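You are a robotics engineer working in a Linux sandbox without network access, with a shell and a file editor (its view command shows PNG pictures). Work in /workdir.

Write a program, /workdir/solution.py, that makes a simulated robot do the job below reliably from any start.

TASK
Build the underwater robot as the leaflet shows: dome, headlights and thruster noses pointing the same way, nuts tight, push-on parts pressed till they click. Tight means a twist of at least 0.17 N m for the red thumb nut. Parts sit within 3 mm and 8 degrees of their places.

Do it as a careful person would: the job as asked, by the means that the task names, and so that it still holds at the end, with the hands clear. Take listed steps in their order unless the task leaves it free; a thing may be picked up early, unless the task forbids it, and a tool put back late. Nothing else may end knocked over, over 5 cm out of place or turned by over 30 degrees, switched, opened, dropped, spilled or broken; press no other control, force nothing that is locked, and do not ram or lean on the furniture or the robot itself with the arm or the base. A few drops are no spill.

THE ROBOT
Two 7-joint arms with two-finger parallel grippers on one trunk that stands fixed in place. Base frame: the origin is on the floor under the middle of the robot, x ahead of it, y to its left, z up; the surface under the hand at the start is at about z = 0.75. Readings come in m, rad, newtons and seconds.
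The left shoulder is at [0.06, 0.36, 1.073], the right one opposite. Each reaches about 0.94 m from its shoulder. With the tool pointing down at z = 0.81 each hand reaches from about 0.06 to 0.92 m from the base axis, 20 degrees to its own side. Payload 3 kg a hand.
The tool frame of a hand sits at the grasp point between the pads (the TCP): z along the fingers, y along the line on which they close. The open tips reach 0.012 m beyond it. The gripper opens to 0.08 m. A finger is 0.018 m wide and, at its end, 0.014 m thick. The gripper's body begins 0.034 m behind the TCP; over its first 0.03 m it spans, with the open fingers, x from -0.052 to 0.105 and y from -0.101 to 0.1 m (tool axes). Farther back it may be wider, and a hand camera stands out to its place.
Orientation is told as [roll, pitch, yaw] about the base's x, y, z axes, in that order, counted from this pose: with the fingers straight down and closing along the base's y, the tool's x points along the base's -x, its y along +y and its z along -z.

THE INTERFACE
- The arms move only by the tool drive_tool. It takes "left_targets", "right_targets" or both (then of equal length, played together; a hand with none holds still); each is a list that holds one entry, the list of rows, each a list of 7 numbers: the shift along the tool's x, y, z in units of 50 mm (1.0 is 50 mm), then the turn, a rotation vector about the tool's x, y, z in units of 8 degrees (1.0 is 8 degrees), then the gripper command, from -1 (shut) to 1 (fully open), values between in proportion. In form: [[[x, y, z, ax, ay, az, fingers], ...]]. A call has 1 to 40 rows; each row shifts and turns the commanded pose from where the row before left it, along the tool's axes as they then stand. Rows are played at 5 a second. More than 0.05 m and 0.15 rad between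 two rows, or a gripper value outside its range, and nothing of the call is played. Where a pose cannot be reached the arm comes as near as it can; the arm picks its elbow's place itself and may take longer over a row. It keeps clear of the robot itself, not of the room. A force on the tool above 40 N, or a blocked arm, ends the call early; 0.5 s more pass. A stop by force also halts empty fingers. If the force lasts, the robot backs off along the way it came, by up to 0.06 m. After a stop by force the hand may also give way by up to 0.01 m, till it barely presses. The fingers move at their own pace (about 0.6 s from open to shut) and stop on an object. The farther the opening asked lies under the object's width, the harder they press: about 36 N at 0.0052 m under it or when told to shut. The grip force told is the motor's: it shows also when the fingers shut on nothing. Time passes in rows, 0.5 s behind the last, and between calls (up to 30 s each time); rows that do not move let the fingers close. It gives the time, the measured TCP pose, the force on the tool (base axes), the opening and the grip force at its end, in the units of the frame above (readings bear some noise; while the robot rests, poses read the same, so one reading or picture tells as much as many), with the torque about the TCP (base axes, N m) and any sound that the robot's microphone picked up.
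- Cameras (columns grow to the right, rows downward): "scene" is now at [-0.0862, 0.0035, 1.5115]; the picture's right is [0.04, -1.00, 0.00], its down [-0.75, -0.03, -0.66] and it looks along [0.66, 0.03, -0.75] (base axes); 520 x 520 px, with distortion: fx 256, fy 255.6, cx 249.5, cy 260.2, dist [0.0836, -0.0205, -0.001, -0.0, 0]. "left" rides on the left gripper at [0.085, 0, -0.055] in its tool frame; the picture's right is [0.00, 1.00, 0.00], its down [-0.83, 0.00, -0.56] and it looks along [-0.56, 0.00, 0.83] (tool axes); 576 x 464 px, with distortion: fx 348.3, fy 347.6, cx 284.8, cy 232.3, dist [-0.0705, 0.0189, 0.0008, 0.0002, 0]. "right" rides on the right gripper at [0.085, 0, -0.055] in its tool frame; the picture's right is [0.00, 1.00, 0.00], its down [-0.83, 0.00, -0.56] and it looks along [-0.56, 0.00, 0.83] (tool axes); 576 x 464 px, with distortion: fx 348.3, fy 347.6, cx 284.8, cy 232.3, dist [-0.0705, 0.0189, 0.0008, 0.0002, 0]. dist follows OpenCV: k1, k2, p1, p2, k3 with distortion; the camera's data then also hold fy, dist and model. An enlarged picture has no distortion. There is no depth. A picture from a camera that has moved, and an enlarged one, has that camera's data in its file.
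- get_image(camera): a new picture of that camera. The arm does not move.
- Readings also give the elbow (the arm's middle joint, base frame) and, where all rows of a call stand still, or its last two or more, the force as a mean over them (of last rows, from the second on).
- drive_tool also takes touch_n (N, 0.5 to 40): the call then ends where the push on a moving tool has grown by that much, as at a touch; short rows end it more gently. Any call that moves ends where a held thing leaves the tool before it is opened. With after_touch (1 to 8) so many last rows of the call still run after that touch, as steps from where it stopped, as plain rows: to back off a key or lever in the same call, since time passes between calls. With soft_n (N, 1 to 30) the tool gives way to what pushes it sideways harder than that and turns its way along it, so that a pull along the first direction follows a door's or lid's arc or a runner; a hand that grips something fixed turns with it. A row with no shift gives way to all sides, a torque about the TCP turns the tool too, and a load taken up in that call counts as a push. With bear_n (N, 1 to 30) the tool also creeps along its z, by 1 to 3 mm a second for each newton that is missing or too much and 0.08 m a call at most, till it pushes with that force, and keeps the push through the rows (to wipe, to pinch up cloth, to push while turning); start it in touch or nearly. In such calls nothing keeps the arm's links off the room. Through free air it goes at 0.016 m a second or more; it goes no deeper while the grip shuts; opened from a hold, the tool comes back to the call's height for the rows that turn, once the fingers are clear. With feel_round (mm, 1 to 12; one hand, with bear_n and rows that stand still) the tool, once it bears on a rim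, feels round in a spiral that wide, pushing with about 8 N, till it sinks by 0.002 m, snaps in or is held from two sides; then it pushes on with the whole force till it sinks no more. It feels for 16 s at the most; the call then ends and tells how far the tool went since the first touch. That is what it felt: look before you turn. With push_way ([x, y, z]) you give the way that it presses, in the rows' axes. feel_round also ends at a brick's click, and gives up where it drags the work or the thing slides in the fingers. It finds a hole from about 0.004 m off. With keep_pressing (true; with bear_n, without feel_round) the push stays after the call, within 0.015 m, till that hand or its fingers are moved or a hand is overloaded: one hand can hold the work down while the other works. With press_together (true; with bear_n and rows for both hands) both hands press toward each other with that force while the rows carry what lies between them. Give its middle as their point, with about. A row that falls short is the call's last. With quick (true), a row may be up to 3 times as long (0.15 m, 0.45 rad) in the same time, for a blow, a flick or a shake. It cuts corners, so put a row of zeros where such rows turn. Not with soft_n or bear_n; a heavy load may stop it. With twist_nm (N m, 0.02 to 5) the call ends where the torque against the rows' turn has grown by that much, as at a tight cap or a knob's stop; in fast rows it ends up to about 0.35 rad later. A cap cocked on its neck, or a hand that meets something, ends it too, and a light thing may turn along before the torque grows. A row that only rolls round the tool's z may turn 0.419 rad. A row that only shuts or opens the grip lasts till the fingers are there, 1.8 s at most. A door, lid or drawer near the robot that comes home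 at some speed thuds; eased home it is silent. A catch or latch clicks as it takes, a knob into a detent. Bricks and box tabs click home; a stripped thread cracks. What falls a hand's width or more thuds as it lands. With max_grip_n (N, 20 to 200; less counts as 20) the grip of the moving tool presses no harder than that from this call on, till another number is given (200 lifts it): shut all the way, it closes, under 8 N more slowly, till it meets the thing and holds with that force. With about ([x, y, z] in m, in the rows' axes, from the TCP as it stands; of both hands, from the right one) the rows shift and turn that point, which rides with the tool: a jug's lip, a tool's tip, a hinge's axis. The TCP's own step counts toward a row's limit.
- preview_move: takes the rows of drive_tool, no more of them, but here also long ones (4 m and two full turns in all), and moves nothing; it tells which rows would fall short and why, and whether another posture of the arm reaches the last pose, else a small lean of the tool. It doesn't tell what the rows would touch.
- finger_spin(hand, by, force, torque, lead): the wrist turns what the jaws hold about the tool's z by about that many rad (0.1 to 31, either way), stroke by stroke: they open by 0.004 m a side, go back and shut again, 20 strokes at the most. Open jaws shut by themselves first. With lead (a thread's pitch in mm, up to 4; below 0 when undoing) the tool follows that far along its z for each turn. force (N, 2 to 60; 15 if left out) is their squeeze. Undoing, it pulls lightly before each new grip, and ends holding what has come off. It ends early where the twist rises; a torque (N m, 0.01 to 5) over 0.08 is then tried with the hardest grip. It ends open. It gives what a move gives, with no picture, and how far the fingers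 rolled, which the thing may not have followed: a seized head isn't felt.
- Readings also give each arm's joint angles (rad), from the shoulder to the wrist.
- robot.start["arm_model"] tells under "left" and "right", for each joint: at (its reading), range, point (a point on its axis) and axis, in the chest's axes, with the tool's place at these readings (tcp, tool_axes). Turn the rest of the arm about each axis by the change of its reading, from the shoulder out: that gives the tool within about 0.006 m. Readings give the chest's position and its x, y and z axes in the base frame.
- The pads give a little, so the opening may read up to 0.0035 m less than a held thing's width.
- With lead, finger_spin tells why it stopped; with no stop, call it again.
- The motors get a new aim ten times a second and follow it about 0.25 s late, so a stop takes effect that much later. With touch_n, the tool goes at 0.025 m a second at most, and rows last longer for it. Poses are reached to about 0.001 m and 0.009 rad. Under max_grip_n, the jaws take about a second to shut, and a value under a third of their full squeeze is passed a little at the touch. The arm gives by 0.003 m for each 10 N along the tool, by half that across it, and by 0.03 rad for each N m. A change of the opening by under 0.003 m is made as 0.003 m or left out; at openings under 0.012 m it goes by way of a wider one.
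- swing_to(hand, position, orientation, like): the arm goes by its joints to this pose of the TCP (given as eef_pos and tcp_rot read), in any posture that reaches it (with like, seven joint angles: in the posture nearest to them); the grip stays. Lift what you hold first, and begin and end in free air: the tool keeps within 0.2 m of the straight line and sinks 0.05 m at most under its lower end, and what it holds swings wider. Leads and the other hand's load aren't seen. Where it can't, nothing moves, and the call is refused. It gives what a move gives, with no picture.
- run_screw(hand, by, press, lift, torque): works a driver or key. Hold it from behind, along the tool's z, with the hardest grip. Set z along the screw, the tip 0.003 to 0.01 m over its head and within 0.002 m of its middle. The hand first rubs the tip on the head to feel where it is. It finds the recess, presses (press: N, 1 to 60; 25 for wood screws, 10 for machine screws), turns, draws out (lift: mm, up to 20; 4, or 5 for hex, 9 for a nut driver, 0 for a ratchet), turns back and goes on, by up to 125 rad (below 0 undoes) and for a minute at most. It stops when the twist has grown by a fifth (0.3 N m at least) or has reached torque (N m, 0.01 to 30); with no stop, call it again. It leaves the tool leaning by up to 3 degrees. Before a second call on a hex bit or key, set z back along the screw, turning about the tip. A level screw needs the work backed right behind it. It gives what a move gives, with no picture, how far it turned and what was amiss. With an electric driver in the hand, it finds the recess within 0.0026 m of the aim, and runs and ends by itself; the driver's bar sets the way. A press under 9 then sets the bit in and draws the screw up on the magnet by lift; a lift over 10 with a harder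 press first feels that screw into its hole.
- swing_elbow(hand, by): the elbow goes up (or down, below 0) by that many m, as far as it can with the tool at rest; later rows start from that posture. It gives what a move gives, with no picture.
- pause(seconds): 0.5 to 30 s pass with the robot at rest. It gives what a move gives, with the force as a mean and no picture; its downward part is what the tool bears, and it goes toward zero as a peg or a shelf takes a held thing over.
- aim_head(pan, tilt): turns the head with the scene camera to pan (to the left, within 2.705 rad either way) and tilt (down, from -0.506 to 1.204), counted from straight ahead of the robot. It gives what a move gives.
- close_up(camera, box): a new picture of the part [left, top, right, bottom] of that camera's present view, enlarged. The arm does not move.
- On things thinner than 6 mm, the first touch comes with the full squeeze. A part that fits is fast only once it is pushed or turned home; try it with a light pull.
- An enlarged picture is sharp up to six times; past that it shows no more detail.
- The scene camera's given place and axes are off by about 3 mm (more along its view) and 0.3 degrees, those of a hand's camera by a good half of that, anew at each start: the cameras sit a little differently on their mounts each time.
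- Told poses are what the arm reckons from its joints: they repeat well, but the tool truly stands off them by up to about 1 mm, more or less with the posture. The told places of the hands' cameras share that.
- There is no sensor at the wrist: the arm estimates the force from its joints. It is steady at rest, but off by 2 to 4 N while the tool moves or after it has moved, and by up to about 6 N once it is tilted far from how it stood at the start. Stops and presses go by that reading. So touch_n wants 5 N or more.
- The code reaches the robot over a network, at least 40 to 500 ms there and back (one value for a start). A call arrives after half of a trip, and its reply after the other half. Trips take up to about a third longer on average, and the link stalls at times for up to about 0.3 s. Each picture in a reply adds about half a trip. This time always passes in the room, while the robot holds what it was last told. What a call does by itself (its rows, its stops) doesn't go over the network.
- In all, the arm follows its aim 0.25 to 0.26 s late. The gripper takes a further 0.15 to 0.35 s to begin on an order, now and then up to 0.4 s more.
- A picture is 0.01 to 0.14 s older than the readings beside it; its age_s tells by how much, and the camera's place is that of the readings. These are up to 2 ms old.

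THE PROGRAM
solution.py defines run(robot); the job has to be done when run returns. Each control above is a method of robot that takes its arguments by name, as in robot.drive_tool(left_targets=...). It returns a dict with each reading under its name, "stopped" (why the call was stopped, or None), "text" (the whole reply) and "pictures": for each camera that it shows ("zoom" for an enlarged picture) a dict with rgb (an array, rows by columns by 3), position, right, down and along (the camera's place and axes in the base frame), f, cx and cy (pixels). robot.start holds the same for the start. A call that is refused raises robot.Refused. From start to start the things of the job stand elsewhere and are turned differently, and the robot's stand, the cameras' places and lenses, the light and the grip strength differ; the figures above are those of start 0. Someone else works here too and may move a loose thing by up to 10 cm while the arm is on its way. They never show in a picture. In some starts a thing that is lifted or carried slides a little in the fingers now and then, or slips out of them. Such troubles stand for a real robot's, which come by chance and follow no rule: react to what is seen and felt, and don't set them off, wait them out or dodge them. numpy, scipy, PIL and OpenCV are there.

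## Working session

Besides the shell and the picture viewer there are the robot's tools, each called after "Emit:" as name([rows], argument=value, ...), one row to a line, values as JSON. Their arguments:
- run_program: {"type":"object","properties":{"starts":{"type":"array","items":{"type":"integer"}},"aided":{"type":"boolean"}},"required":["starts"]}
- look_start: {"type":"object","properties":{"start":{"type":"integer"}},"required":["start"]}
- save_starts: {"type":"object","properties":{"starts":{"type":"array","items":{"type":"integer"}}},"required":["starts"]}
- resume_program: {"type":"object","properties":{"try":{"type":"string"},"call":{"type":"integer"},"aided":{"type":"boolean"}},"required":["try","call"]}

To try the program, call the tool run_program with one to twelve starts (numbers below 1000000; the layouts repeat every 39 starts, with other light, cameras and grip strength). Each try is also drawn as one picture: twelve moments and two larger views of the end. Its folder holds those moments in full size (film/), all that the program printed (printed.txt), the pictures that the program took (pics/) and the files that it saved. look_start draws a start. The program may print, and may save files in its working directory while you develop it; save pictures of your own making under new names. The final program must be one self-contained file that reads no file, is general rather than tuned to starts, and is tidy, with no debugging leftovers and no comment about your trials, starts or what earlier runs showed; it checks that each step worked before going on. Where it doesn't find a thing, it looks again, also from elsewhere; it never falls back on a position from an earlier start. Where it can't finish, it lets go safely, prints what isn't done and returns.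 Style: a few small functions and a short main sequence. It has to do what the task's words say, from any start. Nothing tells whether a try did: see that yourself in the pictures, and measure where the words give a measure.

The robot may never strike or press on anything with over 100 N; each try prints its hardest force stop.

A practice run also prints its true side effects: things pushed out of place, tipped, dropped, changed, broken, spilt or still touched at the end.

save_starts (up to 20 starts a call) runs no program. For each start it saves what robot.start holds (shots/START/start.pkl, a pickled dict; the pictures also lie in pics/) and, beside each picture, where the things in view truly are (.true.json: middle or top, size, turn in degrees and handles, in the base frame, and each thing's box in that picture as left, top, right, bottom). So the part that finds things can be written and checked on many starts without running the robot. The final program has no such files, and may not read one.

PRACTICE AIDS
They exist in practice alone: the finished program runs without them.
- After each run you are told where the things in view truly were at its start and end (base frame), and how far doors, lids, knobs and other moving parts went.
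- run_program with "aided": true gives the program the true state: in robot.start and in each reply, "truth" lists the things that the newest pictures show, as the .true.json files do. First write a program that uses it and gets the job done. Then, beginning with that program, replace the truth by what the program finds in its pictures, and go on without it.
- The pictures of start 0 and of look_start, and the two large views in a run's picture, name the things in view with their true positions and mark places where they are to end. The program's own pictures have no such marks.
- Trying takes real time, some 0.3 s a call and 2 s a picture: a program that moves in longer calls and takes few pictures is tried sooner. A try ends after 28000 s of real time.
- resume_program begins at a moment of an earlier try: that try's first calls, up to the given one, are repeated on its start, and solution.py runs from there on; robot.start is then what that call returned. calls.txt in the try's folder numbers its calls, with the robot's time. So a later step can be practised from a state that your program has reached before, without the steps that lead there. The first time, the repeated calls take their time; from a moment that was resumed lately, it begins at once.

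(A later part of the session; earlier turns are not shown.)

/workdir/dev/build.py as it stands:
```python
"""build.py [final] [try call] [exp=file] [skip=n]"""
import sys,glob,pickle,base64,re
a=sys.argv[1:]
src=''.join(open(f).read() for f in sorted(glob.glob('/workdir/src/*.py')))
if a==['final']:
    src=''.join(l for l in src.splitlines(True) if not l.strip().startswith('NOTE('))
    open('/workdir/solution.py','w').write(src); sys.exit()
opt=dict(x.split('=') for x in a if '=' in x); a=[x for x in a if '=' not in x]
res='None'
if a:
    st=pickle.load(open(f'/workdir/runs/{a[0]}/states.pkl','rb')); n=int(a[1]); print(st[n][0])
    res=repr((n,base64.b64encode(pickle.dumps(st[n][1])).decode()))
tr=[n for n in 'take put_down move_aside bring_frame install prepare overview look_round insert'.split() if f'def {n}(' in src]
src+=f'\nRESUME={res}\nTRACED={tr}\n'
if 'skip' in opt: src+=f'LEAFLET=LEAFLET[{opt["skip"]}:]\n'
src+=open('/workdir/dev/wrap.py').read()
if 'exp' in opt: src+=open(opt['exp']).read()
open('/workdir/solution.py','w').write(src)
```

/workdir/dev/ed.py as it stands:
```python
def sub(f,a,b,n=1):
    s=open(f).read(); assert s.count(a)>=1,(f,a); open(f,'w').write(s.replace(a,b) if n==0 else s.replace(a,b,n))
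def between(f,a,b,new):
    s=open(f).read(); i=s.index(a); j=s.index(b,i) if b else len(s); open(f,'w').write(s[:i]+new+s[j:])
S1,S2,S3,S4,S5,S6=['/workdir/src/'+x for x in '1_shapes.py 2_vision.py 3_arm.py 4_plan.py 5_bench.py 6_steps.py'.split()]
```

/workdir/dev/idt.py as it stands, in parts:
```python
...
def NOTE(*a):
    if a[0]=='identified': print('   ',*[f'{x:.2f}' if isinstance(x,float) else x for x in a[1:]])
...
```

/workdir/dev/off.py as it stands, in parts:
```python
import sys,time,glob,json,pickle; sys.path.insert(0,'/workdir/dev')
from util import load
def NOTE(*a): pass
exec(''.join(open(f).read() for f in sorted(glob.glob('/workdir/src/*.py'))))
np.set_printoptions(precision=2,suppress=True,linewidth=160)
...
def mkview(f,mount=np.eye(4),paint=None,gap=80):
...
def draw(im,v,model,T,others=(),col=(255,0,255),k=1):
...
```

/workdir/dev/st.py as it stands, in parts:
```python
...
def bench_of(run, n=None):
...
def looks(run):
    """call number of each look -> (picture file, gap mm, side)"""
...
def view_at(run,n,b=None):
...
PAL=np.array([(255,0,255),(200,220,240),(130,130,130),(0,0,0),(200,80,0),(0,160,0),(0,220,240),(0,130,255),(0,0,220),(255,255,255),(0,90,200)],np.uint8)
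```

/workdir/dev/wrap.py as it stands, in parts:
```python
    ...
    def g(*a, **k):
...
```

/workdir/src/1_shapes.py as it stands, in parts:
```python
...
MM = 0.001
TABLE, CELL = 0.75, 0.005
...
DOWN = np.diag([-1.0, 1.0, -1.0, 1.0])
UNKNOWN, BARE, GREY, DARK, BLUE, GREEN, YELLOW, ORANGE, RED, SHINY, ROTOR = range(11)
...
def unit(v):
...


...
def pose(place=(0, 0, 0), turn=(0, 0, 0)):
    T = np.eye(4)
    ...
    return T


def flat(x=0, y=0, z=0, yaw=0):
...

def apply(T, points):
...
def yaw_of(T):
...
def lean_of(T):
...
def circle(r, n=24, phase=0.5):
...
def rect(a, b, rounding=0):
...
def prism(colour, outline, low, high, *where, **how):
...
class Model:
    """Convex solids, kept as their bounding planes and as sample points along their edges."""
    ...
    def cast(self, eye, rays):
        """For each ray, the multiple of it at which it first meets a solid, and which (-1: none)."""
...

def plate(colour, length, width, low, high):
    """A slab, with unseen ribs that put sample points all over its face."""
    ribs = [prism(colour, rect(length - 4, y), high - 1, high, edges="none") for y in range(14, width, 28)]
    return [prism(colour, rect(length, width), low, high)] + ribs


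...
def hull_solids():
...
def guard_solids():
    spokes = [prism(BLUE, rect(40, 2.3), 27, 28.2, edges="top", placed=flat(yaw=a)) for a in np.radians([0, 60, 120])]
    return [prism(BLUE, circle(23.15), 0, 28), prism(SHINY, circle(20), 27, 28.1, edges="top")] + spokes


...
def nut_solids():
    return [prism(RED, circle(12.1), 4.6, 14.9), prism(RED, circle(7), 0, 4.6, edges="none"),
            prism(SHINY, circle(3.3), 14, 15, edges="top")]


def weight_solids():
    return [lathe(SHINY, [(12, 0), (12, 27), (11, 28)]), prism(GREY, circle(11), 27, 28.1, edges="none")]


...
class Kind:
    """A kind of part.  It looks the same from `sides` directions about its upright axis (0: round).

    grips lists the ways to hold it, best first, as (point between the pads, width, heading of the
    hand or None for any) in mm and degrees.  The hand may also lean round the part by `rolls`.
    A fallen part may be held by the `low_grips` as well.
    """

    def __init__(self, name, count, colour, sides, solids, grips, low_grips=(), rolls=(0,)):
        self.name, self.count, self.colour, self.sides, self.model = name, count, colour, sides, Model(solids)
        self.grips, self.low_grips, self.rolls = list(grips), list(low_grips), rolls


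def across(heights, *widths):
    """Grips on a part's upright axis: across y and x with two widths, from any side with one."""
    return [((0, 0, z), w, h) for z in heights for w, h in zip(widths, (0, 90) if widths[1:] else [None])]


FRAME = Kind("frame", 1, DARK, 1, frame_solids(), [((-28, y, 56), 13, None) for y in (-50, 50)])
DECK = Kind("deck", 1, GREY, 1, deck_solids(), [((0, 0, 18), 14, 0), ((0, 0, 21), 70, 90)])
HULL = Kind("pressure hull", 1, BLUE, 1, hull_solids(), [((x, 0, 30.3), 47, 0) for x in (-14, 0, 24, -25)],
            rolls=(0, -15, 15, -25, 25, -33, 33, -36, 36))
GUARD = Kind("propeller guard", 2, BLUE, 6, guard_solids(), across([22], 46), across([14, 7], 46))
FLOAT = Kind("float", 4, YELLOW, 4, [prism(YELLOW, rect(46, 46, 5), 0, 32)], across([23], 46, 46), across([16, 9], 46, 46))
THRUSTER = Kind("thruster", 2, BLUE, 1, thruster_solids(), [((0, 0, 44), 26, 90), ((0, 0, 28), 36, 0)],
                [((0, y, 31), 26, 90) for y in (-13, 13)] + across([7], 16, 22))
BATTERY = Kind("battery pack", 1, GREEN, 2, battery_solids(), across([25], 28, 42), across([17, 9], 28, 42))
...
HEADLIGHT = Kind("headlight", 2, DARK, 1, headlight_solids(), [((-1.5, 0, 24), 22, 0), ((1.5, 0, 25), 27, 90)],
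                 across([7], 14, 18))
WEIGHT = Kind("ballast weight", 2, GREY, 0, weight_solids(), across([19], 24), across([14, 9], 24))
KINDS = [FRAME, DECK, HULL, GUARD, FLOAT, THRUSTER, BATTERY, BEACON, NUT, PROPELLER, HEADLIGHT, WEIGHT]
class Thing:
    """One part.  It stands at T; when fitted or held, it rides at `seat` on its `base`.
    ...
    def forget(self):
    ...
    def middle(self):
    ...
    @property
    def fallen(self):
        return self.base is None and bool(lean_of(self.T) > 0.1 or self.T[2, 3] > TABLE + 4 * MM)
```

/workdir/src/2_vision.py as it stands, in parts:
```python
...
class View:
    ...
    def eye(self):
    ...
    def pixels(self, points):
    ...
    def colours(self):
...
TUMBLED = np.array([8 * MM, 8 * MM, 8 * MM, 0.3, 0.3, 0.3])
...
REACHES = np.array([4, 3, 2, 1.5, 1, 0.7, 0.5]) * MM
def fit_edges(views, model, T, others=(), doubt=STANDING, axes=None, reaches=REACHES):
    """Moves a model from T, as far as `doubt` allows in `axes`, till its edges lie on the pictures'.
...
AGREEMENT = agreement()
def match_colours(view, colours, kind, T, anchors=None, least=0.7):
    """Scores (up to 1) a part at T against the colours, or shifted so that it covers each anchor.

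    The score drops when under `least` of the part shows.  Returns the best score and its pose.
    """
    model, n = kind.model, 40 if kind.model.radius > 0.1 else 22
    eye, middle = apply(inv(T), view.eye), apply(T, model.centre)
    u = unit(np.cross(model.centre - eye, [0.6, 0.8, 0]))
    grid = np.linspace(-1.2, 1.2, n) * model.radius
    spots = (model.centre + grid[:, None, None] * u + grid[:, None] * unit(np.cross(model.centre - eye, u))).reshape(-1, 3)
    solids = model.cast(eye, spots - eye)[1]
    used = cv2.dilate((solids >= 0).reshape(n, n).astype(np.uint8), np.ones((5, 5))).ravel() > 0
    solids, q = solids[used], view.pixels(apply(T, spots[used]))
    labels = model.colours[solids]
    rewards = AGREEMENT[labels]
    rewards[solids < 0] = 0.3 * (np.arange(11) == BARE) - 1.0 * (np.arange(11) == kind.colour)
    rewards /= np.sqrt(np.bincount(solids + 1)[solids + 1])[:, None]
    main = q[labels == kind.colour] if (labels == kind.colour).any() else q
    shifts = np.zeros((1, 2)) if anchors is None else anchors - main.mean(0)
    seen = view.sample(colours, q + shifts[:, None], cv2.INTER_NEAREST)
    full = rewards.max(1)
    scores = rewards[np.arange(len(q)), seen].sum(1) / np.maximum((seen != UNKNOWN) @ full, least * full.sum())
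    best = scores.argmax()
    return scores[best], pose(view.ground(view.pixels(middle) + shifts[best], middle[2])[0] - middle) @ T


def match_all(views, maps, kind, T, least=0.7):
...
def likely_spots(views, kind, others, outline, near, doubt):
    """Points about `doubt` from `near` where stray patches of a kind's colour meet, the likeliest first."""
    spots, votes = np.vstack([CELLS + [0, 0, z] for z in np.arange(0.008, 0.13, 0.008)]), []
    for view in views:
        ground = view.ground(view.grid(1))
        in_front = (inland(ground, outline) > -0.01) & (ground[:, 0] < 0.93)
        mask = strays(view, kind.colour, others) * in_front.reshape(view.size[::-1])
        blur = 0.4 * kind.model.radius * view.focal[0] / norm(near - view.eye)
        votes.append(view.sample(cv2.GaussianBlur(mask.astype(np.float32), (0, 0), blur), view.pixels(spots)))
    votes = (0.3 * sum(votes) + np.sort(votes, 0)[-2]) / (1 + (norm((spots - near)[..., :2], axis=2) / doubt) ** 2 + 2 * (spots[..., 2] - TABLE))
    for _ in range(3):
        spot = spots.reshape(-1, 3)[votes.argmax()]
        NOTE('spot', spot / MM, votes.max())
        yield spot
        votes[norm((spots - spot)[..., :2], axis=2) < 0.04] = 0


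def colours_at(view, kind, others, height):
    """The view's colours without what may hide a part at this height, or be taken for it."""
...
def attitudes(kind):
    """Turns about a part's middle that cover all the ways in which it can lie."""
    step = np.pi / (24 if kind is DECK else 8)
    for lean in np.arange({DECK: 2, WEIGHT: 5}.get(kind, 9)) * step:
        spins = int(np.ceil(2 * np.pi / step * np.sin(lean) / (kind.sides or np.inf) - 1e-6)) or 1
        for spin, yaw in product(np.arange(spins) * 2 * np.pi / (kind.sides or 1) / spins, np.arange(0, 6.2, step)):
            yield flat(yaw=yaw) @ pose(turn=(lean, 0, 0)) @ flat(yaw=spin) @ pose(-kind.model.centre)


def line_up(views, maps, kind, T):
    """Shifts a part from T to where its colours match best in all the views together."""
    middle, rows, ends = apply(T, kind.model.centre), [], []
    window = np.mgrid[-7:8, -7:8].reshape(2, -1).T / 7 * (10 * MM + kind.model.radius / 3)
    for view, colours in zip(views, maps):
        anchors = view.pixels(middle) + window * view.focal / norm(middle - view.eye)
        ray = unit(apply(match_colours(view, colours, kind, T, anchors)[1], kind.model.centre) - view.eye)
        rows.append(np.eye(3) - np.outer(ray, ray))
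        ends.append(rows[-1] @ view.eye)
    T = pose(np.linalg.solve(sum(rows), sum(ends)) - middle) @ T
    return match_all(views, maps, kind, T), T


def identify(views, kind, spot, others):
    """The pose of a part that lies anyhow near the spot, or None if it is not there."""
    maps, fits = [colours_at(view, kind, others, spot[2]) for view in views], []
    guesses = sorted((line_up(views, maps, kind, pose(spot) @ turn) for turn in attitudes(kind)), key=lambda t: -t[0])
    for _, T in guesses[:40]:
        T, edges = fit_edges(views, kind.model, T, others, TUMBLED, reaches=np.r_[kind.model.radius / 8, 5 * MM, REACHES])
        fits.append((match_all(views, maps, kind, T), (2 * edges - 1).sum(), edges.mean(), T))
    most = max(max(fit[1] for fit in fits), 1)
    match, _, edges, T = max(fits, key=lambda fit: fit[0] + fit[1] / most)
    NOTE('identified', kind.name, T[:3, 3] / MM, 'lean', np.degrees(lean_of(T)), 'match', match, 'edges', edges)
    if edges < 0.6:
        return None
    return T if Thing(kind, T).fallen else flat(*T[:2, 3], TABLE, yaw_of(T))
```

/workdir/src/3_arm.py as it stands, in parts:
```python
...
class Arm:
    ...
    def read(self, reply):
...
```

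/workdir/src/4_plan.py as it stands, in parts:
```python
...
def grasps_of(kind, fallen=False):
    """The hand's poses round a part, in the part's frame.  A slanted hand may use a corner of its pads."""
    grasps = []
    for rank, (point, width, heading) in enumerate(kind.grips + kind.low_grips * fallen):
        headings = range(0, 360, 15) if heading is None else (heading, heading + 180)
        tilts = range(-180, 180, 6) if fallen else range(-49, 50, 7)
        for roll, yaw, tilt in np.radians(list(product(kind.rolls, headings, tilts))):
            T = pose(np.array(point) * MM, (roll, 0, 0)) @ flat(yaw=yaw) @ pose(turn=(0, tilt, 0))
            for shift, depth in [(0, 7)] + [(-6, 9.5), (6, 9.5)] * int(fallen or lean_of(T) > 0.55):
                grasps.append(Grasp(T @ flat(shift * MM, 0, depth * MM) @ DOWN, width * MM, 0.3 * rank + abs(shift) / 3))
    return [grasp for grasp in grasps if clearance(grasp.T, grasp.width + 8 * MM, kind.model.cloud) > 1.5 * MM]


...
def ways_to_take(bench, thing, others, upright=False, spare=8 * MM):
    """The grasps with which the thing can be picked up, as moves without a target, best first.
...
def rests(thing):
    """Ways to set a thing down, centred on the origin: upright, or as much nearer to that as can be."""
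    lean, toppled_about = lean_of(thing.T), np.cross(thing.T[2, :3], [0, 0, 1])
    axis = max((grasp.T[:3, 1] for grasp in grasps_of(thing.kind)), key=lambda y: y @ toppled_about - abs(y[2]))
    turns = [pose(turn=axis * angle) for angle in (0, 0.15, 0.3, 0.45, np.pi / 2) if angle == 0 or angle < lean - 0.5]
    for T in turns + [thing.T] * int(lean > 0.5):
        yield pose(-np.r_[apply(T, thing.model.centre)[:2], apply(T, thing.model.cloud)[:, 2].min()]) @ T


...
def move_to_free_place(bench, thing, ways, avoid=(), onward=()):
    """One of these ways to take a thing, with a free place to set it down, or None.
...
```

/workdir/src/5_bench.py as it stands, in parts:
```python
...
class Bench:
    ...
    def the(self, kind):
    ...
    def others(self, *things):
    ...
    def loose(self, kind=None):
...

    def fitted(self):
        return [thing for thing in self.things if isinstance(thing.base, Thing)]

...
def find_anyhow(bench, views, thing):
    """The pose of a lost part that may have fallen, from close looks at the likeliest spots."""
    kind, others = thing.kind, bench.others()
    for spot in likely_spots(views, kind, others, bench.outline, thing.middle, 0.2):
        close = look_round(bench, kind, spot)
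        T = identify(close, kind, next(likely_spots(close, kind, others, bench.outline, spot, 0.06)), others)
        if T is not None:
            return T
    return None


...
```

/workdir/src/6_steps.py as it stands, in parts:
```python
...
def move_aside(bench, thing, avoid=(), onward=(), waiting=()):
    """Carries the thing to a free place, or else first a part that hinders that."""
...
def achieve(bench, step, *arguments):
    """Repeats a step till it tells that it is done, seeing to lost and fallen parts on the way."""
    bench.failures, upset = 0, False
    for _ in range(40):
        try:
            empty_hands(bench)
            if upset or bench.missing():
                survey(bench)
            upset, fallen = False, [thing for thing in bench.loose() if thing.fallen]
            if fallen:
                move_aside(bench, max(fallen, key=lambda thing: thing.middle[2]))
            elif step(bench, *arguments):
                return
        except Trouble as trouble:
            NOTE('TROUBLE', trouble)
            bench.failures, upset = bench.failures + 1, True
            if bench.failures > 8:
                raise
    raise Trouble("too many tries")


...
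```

```bash
cd /workdir; cat > /tmp/ed1.py <<'EOF'
exec(open('/workdir/dev/ed.py').read())
sub(S1,'''def plate(''','''def underside(colour, outline):
    """The mouth of a hole in a part's bottom."""
    return prism(colour, outline, -1, 0.1, edges="top", placed=DOWN)


def plate(''')
sub(S1,'''    return [prism(RED, circle(12.1), 4.6, 14.9), prism(RED, circle(7), 0, 4.6, edges="none"),
            prism(SHINY, circle(3.3), 14, 15, edges="top")]''','''    return [prism(RED, circle(12.1), 4.6, 14.9), prism(RED, circle(7), 0, 4.6),
            prism(SHINY, circle(3.3), 14, 15, edges="top"), underside(SHINY, circle(3.3))]''')
sub(S1,'''    return [prism(BLUE, circle(23.15), 0, 28), prism(SHINY, circle(20), 27, 28.1, edges="top")] + spokes''','''    mouths = [prism(SHINY, circle(20), 27, 28.1, edges="top"), underside(SHINY, circle(20))]
    return [prism(BLUE, circle(23.15), 0, 28)] + mouths + spokes''')
sub(S1,'''def weight_solids''','''def float_solids():
    return [prism(YELLOW, rect(46, 46, 5), 0, 32), underside(DARK, rect(12.5, 12.5))]


def weight_solids''')
sub(S1,'[prism(YELLOW, rect(46, 46, 5), 0, 32)], across','float_solids(), across')
sub(S2,'''    labels = model.colours[solids]
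''','''    labels = model.colours[solids]
    if kind is WEIGHT and T[2, 2] < 0.5:  # of polished metal, whatever faces up looks grey
        labels = np.where(labels == SHINY, GREY, SHINY)
''')
between(S2,'    most = max(max(fit','','''    most = max(max(fit[1] for fit in fits), 1)
    match, _, edges, T = max(fits, key=lambda fit: fit[0] + fit[1] / most)
    NOTE('identified', kind.name, T[:3, 3] / MM, 'lean', np.degrees(lean_of(T)), 'match', match, 'edges', edges)
    if edges < 0.6 or match < 0.4:
        return None
    height = apply(T, kind.model.cloud)[:, 2].min() - TABLE
    T = flat(z=-height) @ T if height < 4 * MM else T
    return T if Thing(kind, T).fallen else flat(*T[:2, 3], TABLE, yaw_of(T))


''')
sub(S2,'''        yield spot
''','''        if votes.max() < 0.02:
            return
        yield spot
''')
sub(S5,"next(likely_spots(close, kind, others, bench.outline, spot, 0.06))","next(likely_spots(close, kind, others, bench.outline, spot, 0.06), spot)")
sub(S4,'''    turns = [pose(turn=axis * angle) for angle in (0, 0.15, 0.3, 0.45, np.pi / 2) if angle == 0 or angle < lean - 0.5]
''','''    turns = [pose(turn=axis * angle) for angle in np.arange(0, max(lean - 0.5, 0.1), 0.15)]
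''')
EOF
python3 /tmp/ed1.py; grep -h " spot" runs/021*/log.txt | awk '{print $NF}' | sort -n | tr '\n' ' '
(python3 dev/idt.py /tmp/a.png 021_start8:319 021_start8:359 021_start8:398 021_start7:452 021_start7:525 021_start7:618  > /tmp/a.txt &
python3 dev/idt.py /tmp/b.png 021_start8:527 021_start8:549 021_start8:691 021_start2:337 > /tmp/b.txt; wait); cat /tmp/a.txt /tmp/b.txt; python3 -c "
import cv2,numpy as np; cv2.imwrite('/tmp/a.png',np.vstack([cv2.imread('/tmp/a.png'),cv2.imread('/tmp/b.png')]))"
```

```text
0.00 0.00 0.00 0.00 0.00 0.00 0.00 0.00 0.00 0.00 0.00 0.00 0.00 0.00 0.00 0.03 0.05 0.07 0.11 0.11 0.12 0.12 0.13 0.13 0.13 0.14 0.14 0.14 0.14 0.14 0.14 0.14 0.14 0.15 0.15 0.15 0.15 0.15 0.15 0.15 0.15 0.15 0.15 0.15 0.15 0.15 0.15 0.16 0.16 0.16 0.16 0.16 0.17 0.17 0.18 0.18 0.18 0.18 0.18 0.18 0.18 0.19 0.19 0.19 0.19 0.19 0.20 0.20 0.21 0.21 0.21 0.21 0.21 0.21 0.21 0.21 0.21 0.21 0.21 0.21 0.22 0.22 0.22 0.22 0.22 0.22 0.22 0.23 0.23 0.23 0.23 0.23 0.23 0.23 0.23 0.24 0.24 0.24 0.24 0.24 0.24 0.25 0.25 0.25 0.25 0.25 0.25 0.25 0.25 0.25 0.25 0.25 0.26 0.26 0.26 0.26 0.26 0.26 0.26 0.26 0.27 0.27 0.27 0.27 0.27 0.27 0.28 0.29 0.29 0.29 0.29 0.29 0.30 0.30 0.30 0.32 0.32 0.32 0.32 0.33 0.33 0.33 0.34 0.34 0.34 0.34 0.35 0.35 0.36 0.36 0.38 0.40 0.40 0.41 0.41 0.44 0.45 0.45 0.45 0.46 0.47 0.47 0.47 0.47 0.47 0.48 0.48 0.49 0.52 0.52 0.53 0.54 0.58 0.59 0.60 0.63 0.64 0.64 0.65 0.65 0.68 0.68 0.68 0.68 0.69 0.70 0.71 0.71 0.71 0.72 0.73 0.76 0.77 0.78 0.85 0.91 0.91 0.92 0.92 0.93 0.95 0.96 0.98 0.98 1.01 1.01 1.03 1.03 1.03 1.05 1.06 1.08 1.08 1.08 1.10 1.12 1.13 1.13 1.14 1.16 1.17 1.19 1.19 1.19 1.19 1.19 1.19 1.21 1.22 1.22 1.22 1.22 1.22 1.22 1.23 1.23 1.23 1.23 1.23 1.24 1.29 1.29 1.29 1.29 1.29 1.29 1.29 1.29 1.29 1.29 1.29 1.30 1.30 1.30 1.30 1.30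 1.30 1.32 1.32 1.33 1.33 1.33 1.35 1.35 1.36 1.36 1.37 1.37 1.37 1.37 1.37 1.40 1.44 1.46 1.47 1.47 1.47 1.49 1.50 1.52 1.52 1.52 1.53 1.54 1.57 1.59 1.60 1.61 1.62 1.64 1.66 1.66 1.66 1.68 1.69 1.70 1.70 1.71 1.71 1.71 1.71 1.71 1.71 1.72 1.73 1.73 1.73 1.77 1.77 1.78 1.79 2.08 2.09 2.10 2.10 2.10 021_start8:319 660.39 495.47 770.81 lean 88.64 match 0.95 edges 0.81
    float [660.17 495.8  770.21] lean 90.30 match 0.86 edges 0.94542533
     17s
021_start8:359 685.31 555.45 779.15 lean 179.73 match 0.97 edges 0.94
    float [685.4  555.45 746.96] lean 0.28 match 0.95 edges 0.9800285
     13s
021_start8:398 686.57 586.13 770.01 lean 89.69 match 0.96 edges 0.95
    float [686.85 586.13 769.68] lean 89.78 match 0.87 edges 0.9760516
     11s
021_start7:452 677.36 240.55 781.18 lean 178.47 match 0.87 edges 0.69
    float [677.01 240.07 748.53] lean 1.07 match 0.91 edges 0.92582023
     12s
021_start7:525 653.82 5.22 760.18 lean 84.59 match 0.72 edges 0.65
    thumb nut [653.14   5.2  761.85] lean 90.98 match 0.75 edges 0.7667842
     8s
021_start7:618 610.46 44.96 767.55 lean 178.31 match 0.81 edges 0.56
    thumb nut [610.22  44.49 748.11] lean 0.64 match 0.78 edges 0.829932
     7s
021_start8:527 665.00 -225.91 766.24 lean 177.81 match 0.72 edges 0.87
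    thumb nut [ 664.8  -225.88  766.07] lean 178.47 match 0.71 edges 0.872149
     10s
021_start8:549 655.35 -201.34 746.33 lean 3.12 match 0.57 edges 0.51
    ballast weight [ 655.96 -201.02  746.4 ] lean 0.94 match 0.55 edges 0.52370036
     11s
021_start8:691 657.22 -200.67 740.87 lean 8.08 match 0.64 edges 0.50
    ballast weight [ 648.51 -203.28  745.17] lean 9.44 match 0.66 edges 0.533875
     9s
021_start2:337 657.32 192.96 747.17 lean 0.53 match 0.73 edges 0.74
    propeller guard [657.81 193.21 748.19] lean 0.41 match 0.72 edges 0.96580446
     16s
```

View /tmp/a.png

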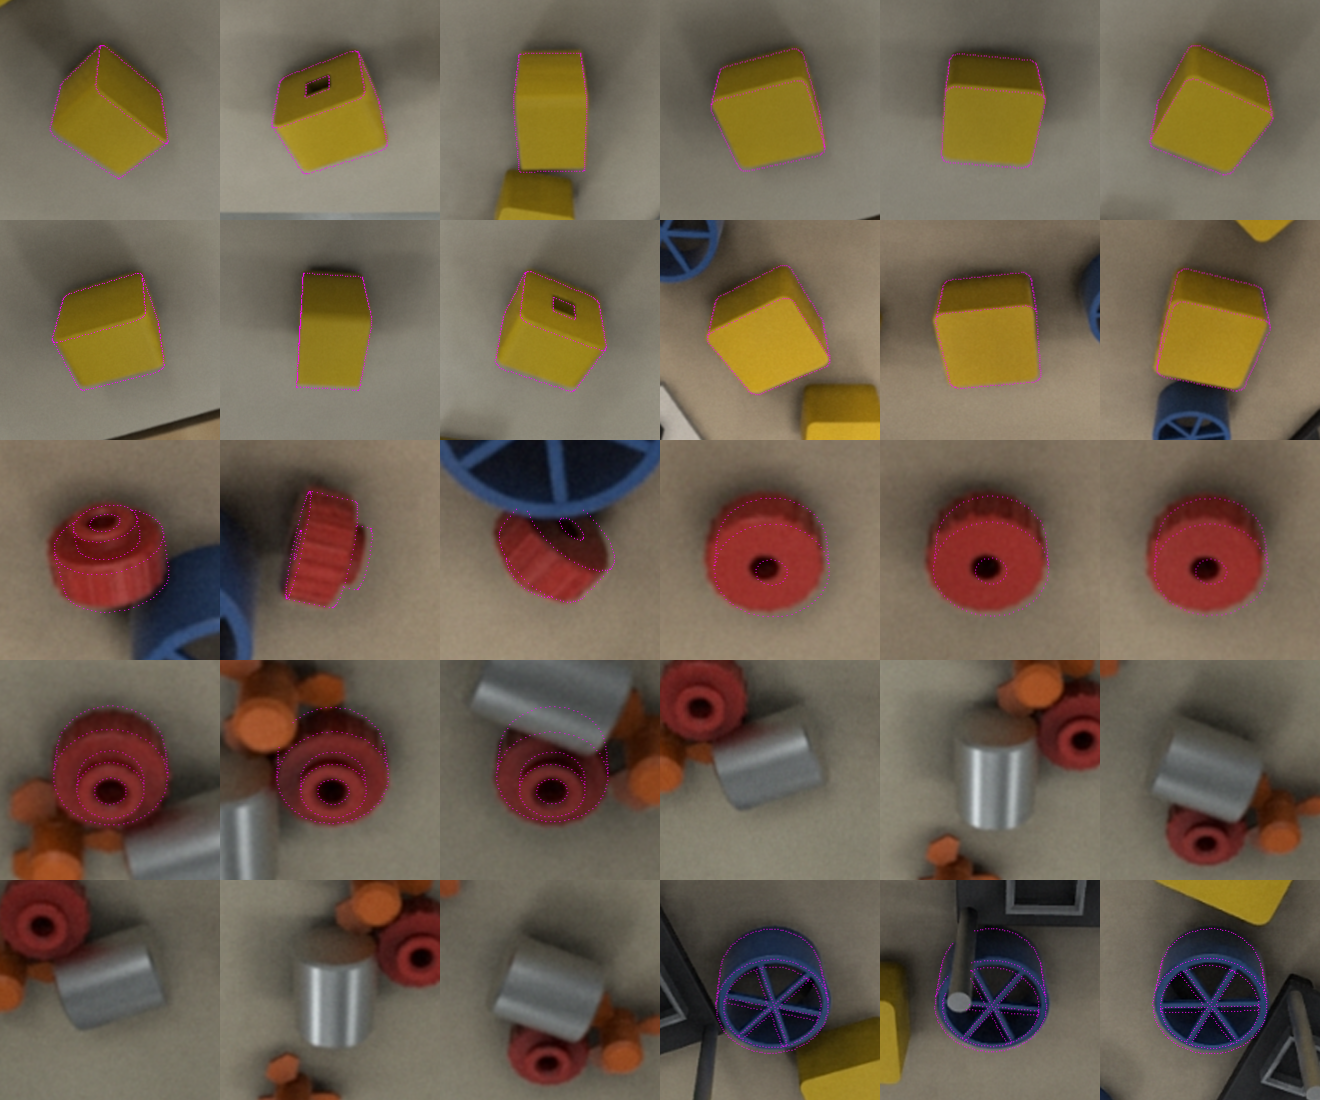

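```bash
cd /workdir; cat > /tmp/t.py <<'EOF'
exec(open('dev/st.py').read())
run='021_start8'; n=549; kind=WEIGHT
ns=[x for x in sorted(looks(run)) if x<=n][-3:]; b=bench_of(run,n); views=[view_at(run,x,b)[0] for x in ns]; others=b.others()
spot=next(likely_spots(views,kind,others,b.outline,np.array([.655,-.2,.77]),0.06)); print(spot)
maps=[colours_at(v,kind,others,spot[2]) for v in views]
G=sorted((line_up(views,maps,kind,pose(spot)@t) for t in attitudes(kind)),key=lambda t:-t[0]); print(len(G))
r=[]
for s,T in G[:40:3]+[g for g in G if g[1][2,2]<.3][:6]:
    F,e=fit_edges(views,kind.model,T,others,TUMBLED,reaches=np.r_[kind.model.radius/8,5*MM,REACHES])
    print(f'{s:.2f} lean {np.degrees(lean_of(T)):.0f} -> {np.degrees(lean_of(F)):.0f}',apply(F,kind.model.centre)/MM,f'match {match_all(views,maps,kind,F):.2f} edges {e.mean():.2f}')
for v,m in zip(views,maps):
    c=v.pixels(spot).astype(int); sl=np.s_[c[1]-55:c[1]+55,c[0]-55:c[0]+55]
    im=cv2.resize(cv2.imread(v.file),None,fx=2,fy=2,interpolation=cv2.INTER_CUBIC); draw(im,v,kind.model,F,others,k=2)
    r+=[im[2*c[1]-110:2*c[1]+110,2*c[0]-110:2*c[0]+110],cv2.resize(PAL[m][sl],None,fx=2,fy=2,interpolation=0)]
cv2.imwrite('/tmp/a.png',np.hstack(r))
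EOF
python3 /tmp/t.py
```

```text
[ 0.66 -0.2   0.77]
80
0.70 lean 45 -> 36 [ 653.41 -196.43  765.03] match 0.61 edges 0.46
0.68 lean 45 -> 39 [ 654.24 -196.15  765.07] match 0.61 edges 0.48
0.68 lean 0 -> 2 [ 653.02 -201.27  755.45] match 0.66 edges 0.48
0.68 lean 0 -> 2 [ 653.01 -201.22  755.56] match 0.67 edges 0.48
0.67 lean 23 -> 30 [ 655.33 -196.71  762.96] match 0.64 edges 0.49
0.67 lean 23 -> 16 [ 654.61 -199.3   760.21] match 0.61 edges 0.48
0.66 lean 0 -> 2 [ 653.04 -201.23  755.59] match 0.70 edges 0.49
0.65 lean 45 -> 46 [ 649.79 -196.16  764.84] match 0.57 edges 0.39
0.65 lean 23 -> 26 [ 656.89 -200.14  760.48] match 0.63 edges 0.47
0.64 lean 0 -> 2 [ 653.04 -201.23  755.64] match 0.66 edges 0.48
0.64 lean 45 -> 51 [ 654.31 -206.83  766.31] match 0.55 edges 0.46
0.63 lean 0 -> 2 [ 653.04 -201.27  755.46] match 0.65 edges 0.49
0.63 lean 23 -> 15 [ 654.72 -198.84  760.65] match 0.61 edges 0.46
0.62 lean 23 -> 23 [ 656.09 -202.1   762.34] match 0.57 edges 0.48
0.40 lean 90 -> 90 [ 653.92 -201.61  762.7 ] match 0.43 edges 0.70
0.37 lean 90 -> 89 [ 654.19 -200.54  763.16] match 0.41 edges 0.57
0.35 lean 90 -> 89 [ 653.59 -203.61  762.67] match 0.35 edges 0.53
0.35 lean 90 -> 91 [ 653.24 -199.85  762.12] match 0.36 edges 0.49
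0.29 lean 90 -> 96 [ 652.39 -199.84  767.43] match 0.33 edges 0.47
0.29 lean 90 -> 88 [ 654.17 -200.36  762.61] match 0.26 edges 0.48
```

View /tmp/a.png

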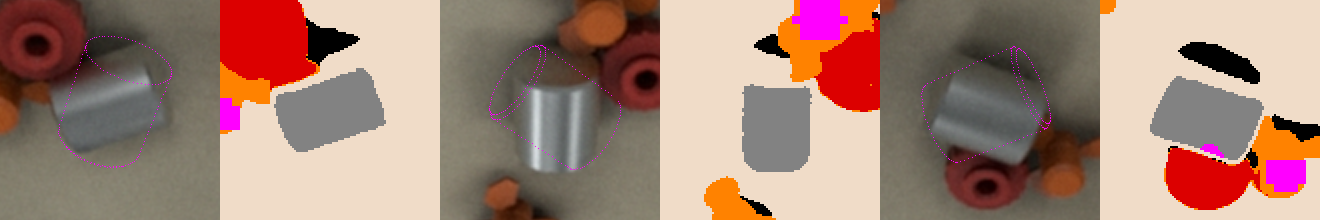

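```bash
cd /workdir; cat > /tmp/ed1.py <<'EOF'
exec(open('/workdir/dev/ed.py').read())
sub(S2,'''    solids = model.cast(eye, spots - eye)[1]
''','''    first, solids = model.cast(eye, spots - eye)
    labels = model.colours[solids]
    if kind is WEIGHT and T[2, 2] < 0.5:  # of polished metal, only what faces up looks grey
        heights = (eye + (spots - eye) * np.minimum(first, 2)[:, None] - model.centre) @ T[2, :3]
        labels = np.where(heights > 6 * MM, GREY, SHINY)
''')
between(S2,'    solids, q = solids[used]','    rewards = AGREEMENT[labels]','''    solids, labels, q = solids[used], labels[used], view.pixels(apply(T, spots[used]))
''')
between(S2,'    step = np.pi / (24 if','def line_up','''    step, sector = np.pi / (24 if kind is DECK else 8), 2 * np.pi / (kind.sides or 99)
    for lean in np.array({DECK: [0, 1], WEIGHT: [0, 3, 4]}.get(kind, range(9))) * step:
        spins = np.linspace(0, sector, int(np.ceil(sector / step * np.sin(lean) - 1e-6)) or 1, endpoint=False)
        for spin, yaw in product(spins, np.arange(0, (2 * np.pi if np.sin(lean) > 0.01 else sector) - 0.01, step)):
            yield flat(yaw=yaw) @ pose(turn=(lean, 0, 0)) @ flat(yaw=spin) @ pose(-kind.model.centre)


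''')
EOF
python3 /tmp/ed1.py; python3 /tmp/t.py | head -9;  python3 dev/idt.py /tmp/b.png 021_start8:549 021_start8:587 021_start8:691 021_start8:729
```

```text
[ 0.66 -0.2   0.77]
33
0.69 lean 68 -> 89 [ 653.98 -201.56  762.64] match 0.63 edges 0.65
0.64 lean 68 -> 70 [ 654.34 -202.41  764.33] match 0.57 edges 0.46
0.61 lean 68 -> 66 [ 654.27 -200.65  764.05] match 0.56 edges 0.39
0.56 lean 90 -> 89 [ 653.67 -201.48  762.72] match 0.63 edges 0.70
0.53 lean 90 -> 89 [ 653.63 -203.79  762.52] match 0.50 edges 0.54
0.49 lean 68 -> 65 [ 654.36 -196.87  764.07] match 0.49 edges 0.49
0.48 lean 68 -> 59 [ 655.36 -200.27  764.75] match 0.33 edges 0.46
021_start8:549 655.35 -201.34 746.33 lean 3.12 match 0.57 edges 0.51
    ballast weight [ 640.14 -201.55  762.95] lean 92.41 match 0.68 edges 0.6909285
     7s
021_start8:587 655.97 -201.96 745.40 lean 2.21 match 0.57 edges 0.52
    ballast weight [ 640.08 -201.44  762.67] lean 91.73 match 0.65 edges 0.7170401
     6s
021_start8:691 657.22 -200.67 740.87 lean 8.08 match 0.64 edges 0.50
    ballast weight [ 640.18 -201.2   762.36] lean 92.63 match 0.65 edges 0.705243
     6s
021_start8:729 653.85 -200.86 740.93 lean 2.89 match 0.68 edges 0.50
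    ballast weight [ 640.19 -201.44  762.72] lean 91.62 match 0.66 edges 0.7453886
     6s
```

```bash
cd /workdir; cat > dev/topple.py <<'EOF'
"""can the planner stand up each kind from its resting attitudes?"""
exec(open('/workdir/dev/st.py').read())
def com(kind):
    H=[ConvexHull(r.reshape(-1,3)) for c,r,e in kind.model.solids]
    return np.average([h.points.mean(0) for h in H],0,[h.volume for h in H])
def settle(kind,T):
    P=np.vstack([r.reshape(-1,3) for c,r,e in kind.model.solids]); c=com(kind); P=P-c; R=T[:3,:3]; at=apply(T,c)
    for st in (.02,.005):
        steps=[pose(turn=(*d,0))[:3,:3] for d in circle(st,48)]
        for _ in range(400):
            h=[-(P@(S@R)[2]).min() for S in steps]
            if min(h)>-(P@R[2]).min()-1e-7: break
            R=steps[int(np.argmin(h))]@R
    T=np.eye(4); T[:3,:3]=R; T[:3,3]=np.r_[at[:2],TABLE-(P@R[2]).min()]-R@c; return T
rng=np.random.default_rng(0)
for kind in [KINDS[int(a)] for a in sys.argv[1:]]:
    for trial in range(10):
        b=bench_of('021_start8',46); b.things=[t for t in b.things if t.kind in(FRAME,DECK)]; b.kept_free=[]
        b.the(FRAME).T=flat(.62,.05,TABLE,-1.57)
        T=settle(kind,pose((rng.uniform(.6,.75),rng.uniform(-.35,-.18),.8),Rotation.random(random_state=rng).as_rotvec())); t=Thing(kind,T); b.things.append(t); out=[]; t0=time.time()
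        for k in range(4):
            out.append(f'{np.degrees(lean_of(t.T)):.0f}')
            if not t.fallen: break
            w=ways_to_take(b,t,b.others(t)); m=move_to_free_place(b,t,w)
            if not m: out.append(f'NO MOVE({len(w)}) {t.T[2,:3].round(2)}'); break
            out.append(f'>{np.degrees(lean_of(m.target)):.0f}'); t.T=settle(kind,m.target)
        print(kind.name[:9] if trial==0 else '|',' '.join(out),end=' ',flush=True)
    print()
EOF
(python3 dev/topple.py 2 3 4 5 6 > /tmp/a.txt 2>&1 & python3 dev/topple.py 7 8 9 10 11 > /tmp/b.txt 2>&1; wait); cat /tmp/a.txt /tmp/b.txt
```

```text
Traceback (most recent call last):
  File "/workdir/dev/topple.py", line 18, in <module>
    b=bench_of('021_start8',46); b.things=[t for t in b.things if t.kind in(FRAME,DECK)]; b.kept_free=[]
  File "<string>", line 7, in bench_of
KeyError: 46
Traceback (most recent call last):
  File "/workdir/dev/topple.py", line 18, in <module>
    b=bench_of('021_start8',46); b.things=[t for t in b.things if t.kind in(FRAME,DECK)]; b.kept_free=[]
  File "<string>", line 7, in bench_of
KeyError: 46
```

```bash
cd /workdir; sed -i "s/bench_of('021_start8',46)/bench_of('021_start8',36)/" dev/topple.py; (timeout 550 python3 dev/topple.py 2 3 4 5 6 > /tmp/a.txt 2>&1 & timeout 550 python3 dev/topple.py 7 8 9 10 11 > /tmp/b.txt 2>&1; wait); cat /tmp/a.txt /tmp/b.txt
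```

```text
pressure  90 NO MOVE(0) [-0.  1.  0.] | 133 >95 180 >95 180 >95 180 >95 | 133 >133 133 >95 90 >0 0 | 133 >95 180 >95 180 >95 180 >95 | 180 >95 90 >0 0 | 133 >95 180 >95 90 >0 0 | 90 NO MOVE(0) [-0. -1. -0.] | 0 | 180 >95 180 >95 90 >0 0 | 90 NO MOVE(0) [-0. -1. -0.] 
propeller 180 >86 90 >0 0 | 180 >86 90 >0 0 | 180 >95 90 >0 0 | 90 >17 0 | 90 >0 0 | 90 >0 0 | 90 >0 0 | 90 >0 0 | 180 >95 90 >0 0 | 90 >9 0 
float 90 >9 0 | 0 | 90 >0 0 | 180 >95 90 >0 0 | 180 >86 90 >0 0 | 90 >0 0 | 0 | 180 >95 90 >0 0 | 90 NO MOVE(0) [-0.71  0.71  0.  ] | 90 >0 0 
thruster 90 >0 0 | 70 >0 0 | 0 | 79 >17 0 | 90 >9 0 | 165 >69 70 >0 0 | 70 >0 0 | 90 >0 0 | 90 >9 0 | 70 >0 0 
battery p 90 >9 0 | 180 >95 90 >0 0 | 90 >0 0 | 180 >95 90 >0 0 | 90 >0 0 | 90 >17 0 | 90 >9 0 | 180 >95 90 >9 0 | 90 >0 0 | 90 >17 0 
beacon 90 >9 0 | 90 >9 0 | 90 >9 0 | 90 >0 0 | 90 >0 0 | 90 >17 0 | 90 >0 0 | 0 | 90 >0 0 | 90 >9 0 
thumb nut 180 >103 90 >17 0 | 180 >112 90 >17 0 | 180 >112 90 >17 0 | 42 >0 0 | 90 >17 0 | 90 >17 0 | 180 >112 90 >17 0 | 180 >103 90 >17 0 | 180 >112 90 >17 0 | 90 >17 0 
propeller 128 NO MOVE(0) [-0.76  0.2  -0.62] | 0 | 111 >52 43 >0 0 | 130 NO MOVE(0) [ 0.38  0.66 -0.64] | 128 NO MOVE(0) [-0.76  0.2  -0.62] | 111 >52 43 >0 0 | 43 >0 0 | 180 NO MOVE(0) [ 0.  0. -1.] | 111 >52 43 >0 0 | 111 >52 43 >0 0 
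headlight 83 NO MOVE(0) [0.71 0.7  0.12] | 81 >0 0 | 0 | 90 >0 0 | 90 >9 0 | 81 >0 0 | 81 >0 0 | 90 >0 0 | 90 >9 0 | 81 >0 0 
ballast w 90 >9 0 | 180 >95 90 >9 0 | 90 >9 0 | 180 >95 90 >9 0 | 90 >9 0 | 90 >26 0 | 90 >9 0 | 180 >95 90 >9 0 | 90 >9 0 | 90 >26 0 
```

```bash
cd /workdir; cat > /tmp/ed1.py <<'EOF'
exec(open('/workdir/dev/ed.py').read())
between(S1,'    grips lists the ways','def across','''    grips lists the ways to hold it, best first, as (point between the pads, width, heading of the
    hand or None for any, angles by which the hand may roll about the part's x) in mm and degrees.
    A fallen part may be held by the `low_grips` as well.
    """

    def __init__(self, name, count, colour, sides, solids, grips, low_grips=()):
        self.name, self.count, self.colour, self.sides, self.model = name, count, colour, sides, Model(solids)
        self.grips, self.low_grips = list(grips), list(low_grips)


''')
between(S1,'HULL = Kind','GUARD = Kind','''HULL = Kind("pressure hull", 1, BLUE, 1, hull_solids(),
            [((x, 0, 30.3), 47, 0, 0, -15, 15, -25, 25, -33, 33, -36, 36) for x in (-14, 0, 24, -25)],
            [((0, 0, 30.3), 47, 0, *range(-150, 151, 20))])
''')
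sub(S1,'for y in (-13, 13)] + across([7], 16, 22))','for y in (-13, 13)] + across([7], 16, 22) + [((0, 0, 31), 36, 0, -20, 20)])')
sub(S1,'across([7], 14, 18))','across([7], 14, 18) + [((-1.5, 0, 25), 22, 0, -45, -25, 25, 45)])')
sub(S4,'(point, width, heading) in enumerate','(point, width, heading, *rolls) in enumerate')
sub(S4,'product(kind.rolls, headings','product(rolls or [0], headings')
between(S4,'    lean, toppled_about = ','    for T in turns','''    lean, axis = lean_of(thing.T), unit(np.cross(thing.T[2, :3], [0, 0, 1]))
    closing = max((grasp.T[:3, 1] for grasp in grasps_of(thing.kind)), key=lambda y: y @ axis - abs(y[2]))
    angles = np.arange(0.15, lean - 0.5, 0.15)
    turns = [np.eye(4)] + [pose(turn=about * angle) for angle in angles for about in (closing, axis)]
''')
EOF
python3 /tmp/ed1.py; (timeout 550 python3 dev/topple.py 2  > /tmp/a.txt 2>&1 & timeout 550 python3 dev/topple.py 10 5 > /tmp/b.txt 2>&1; wait); cat /tmp/a.txt /tmp/b.txt
```

```text
pressure  90 >34 90 >34 34 >0 0 | 133 >77 90 >34 90 >34 90 >34 | 133 >77 90 >34 90 >34 90 >34 | 133 >77 90 >34 90 >34 90 >34 | 180 >86 90 >34 90 >34 90 >34 | 133 >77 90 >34 90 >34 90 >34 | 90 >34 90 >34 90 >34 90 >34 | 0 | 180 >95 180 >95 90 >0 0 | 90 >34 37 >0 0 
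headlight 90 >0 0 | 81 >9 0 | 81 >0 0 | 81 >0 0 | 83 NO MOVE(0) [0.71 0.7  0.12] | 90 >9 0 | 90 >0 0 | 0 | 90 >0 0 | 81 >0 0 
thruster 150 >52 70 >0 0 | 90 >0 0 | 70 >0 0 | 73 >0 0 | 73 >0 0 | 90 >0 0 | 70 >0 0 | 70 >0 0 | 70 >0 0 | 70 >0 0 
```

```bash
cd /workdir; cat > /tmp/ed1.py <<'EOF'
exec(open('/workdir/dev/ed.py').read())
sub(S1,'*range(-150, 151, 20))','-57, 57, -100, 100)')
sub(S1,'across([7], 14, 18) + [((-1.5, 0, 25), 22, 0, -45, -25, 25, 45)])','across([7], 14, 18))')
sub(S6,'''            bench.failures, upset = bench.failures + 1, True
''','''            bench.failures, upset = bench.failures + 1, True
            for thing in bench.fallen():
                thing.forget()
''')
sub(S6,'''            upset, fallen = False, [thing for thing in bench.loose() if thing.fallen]
            if fallen:
                move_aside(bench, max(fallen, key=lambda thing: thing.middle[2]))
''','''            upset = False
            if bench.fallen():
                move_aside(bench, max(bench.fallen(), key=lambda thing: thing.middle[2]))
''')
sub(S5,'''    def fitted(self):''','''    def fallen(self):
        return [thing for thing in self.loose() if thing.fallen]

    def fitted(self):''')
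EOF
python3 /tmp/ed1.py; (timeout 550 python3 dev/topple.py 2  > /tmp/a.txt 2>&1 & timeout 550 python3 dev/dry.py 0 4 5 14 15 17 19 > /tmp/b.txt 2>&1; wait); cat /tmp/a.txt; cut -c1-330 /tmp/b.txt
```

```text
pressure  90 >43 90 >43 90 >43 90 >43 | 133 >69 90 >43 90 >43 90 >43 | 133 >69 90 >43 90 >43 90 >43 | 133 >69 90 >43 90 >43 90 >43 | 180 >86 90 >43 90 >43 90 >43 | 133 >69 90 >43 90 >43 90 >43 | 90 >43 90 >43 90 >43 90 >43 | 0 | 180 >95 180 >95 90 >0 0 | 90 >43 90 >43 90 >43 90 >43 
0 OK 74s aside thumb nut r 0 0.0; aside thumb nut r 0 0.0; aside propeller guard l 0 0.0; aside propeller guard l 0 0.1; aside ballast weight r 7 1.2; FRAME [0.62, 0.06]; aside thruster l 21 2.4; aside pressure hull r 26 4.5; ballast weight r 35 5.9; aside battery pack r 21 4.3; pressure hull r 35 11.7; deck l 28 3.1; float l 0 
4 OK 83s aside propeller guard l 0 0.0; aside float l 0 1.2; aside propeller guard r 0 0.7; aside float l 7 0.7; FRAME [0.65, 0.18]; aside thruster r 35 5.8; aside pressure hull r 26 2.8; aside ballast weight r 42 5.8; aside thruster l 0 0.1; aside thumb nut l 0 0.1; FRAME [0.62, 0.06]; aside battery pack r 21 2.7; aside headlig
5 OK 45s aside thruster r 0 0.3; aside propeller guard l 0 0.1; aside propeller guard l 0 0.0; aside thumb nut r 0 0.4; aside thruster r 0 0.1; FRAME [0.65, 0.02]; aside headlight r 0 0.5; aside pressure hull r 26 2.3; pressure hull r 26 5.0; deck l 21 2.5
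14 OK 53s aside thruster r 0 0.2; aside propeller guard l 0 0.1; aside ballast weight l 0 1.1; aside propeller guard l 0 0.3; FRAME [0.62, 0.06]; aside pressure hull r 33 3.5; pressure hull r 32 6.0; aside thumb nut r 7 1.5
15 OK 42s aside propeller guard r 0 0.1; aside thumb nut r 0 0.0; aside propeller r 0 0.5; aside thruster r 7 1.4; aside ballast weight r 7 1.5; FRAME [0.67, 0.0]; aside pressure hull r 33 3.8; pressure hull r 35 10.1; deck l 14 1.7; aside thumb nut r 14 1.2
17 OK 42s aside propeller guard l 0 0.0; aside thruster l 0 0.3; aside thumb nut l 0 0.4; aside propeller guard l 0 0.6; aside propeller l 0 0.6; FRAME [0.64, 0.04]; aside battery pack r 7 1.6; aside pressure hull r 26 2.3; pressure hull r 26 5.0
19 OK 43s aside propeller guard l 0 0.0; aside thumb nut r 0 0.0; aside propeller guard l 0 0.2; aside beacon r 0 0.0; aside thruster l 0 0.3; FRAME [0.64, 0.04]; aside pressure hull r 26 3.4; aside headlight r 35 3.8; pressure hull r 7 4.0; deck l 14 1.9
```

```bash
cd /workdir; sed -i 's/-57, 57, -100, 100)/-63, 63, -100, 100)/' src/1_shapes.py; python3 dev/build.py; cp -r src /tmp/src_v3
```

```text
(no output)
```

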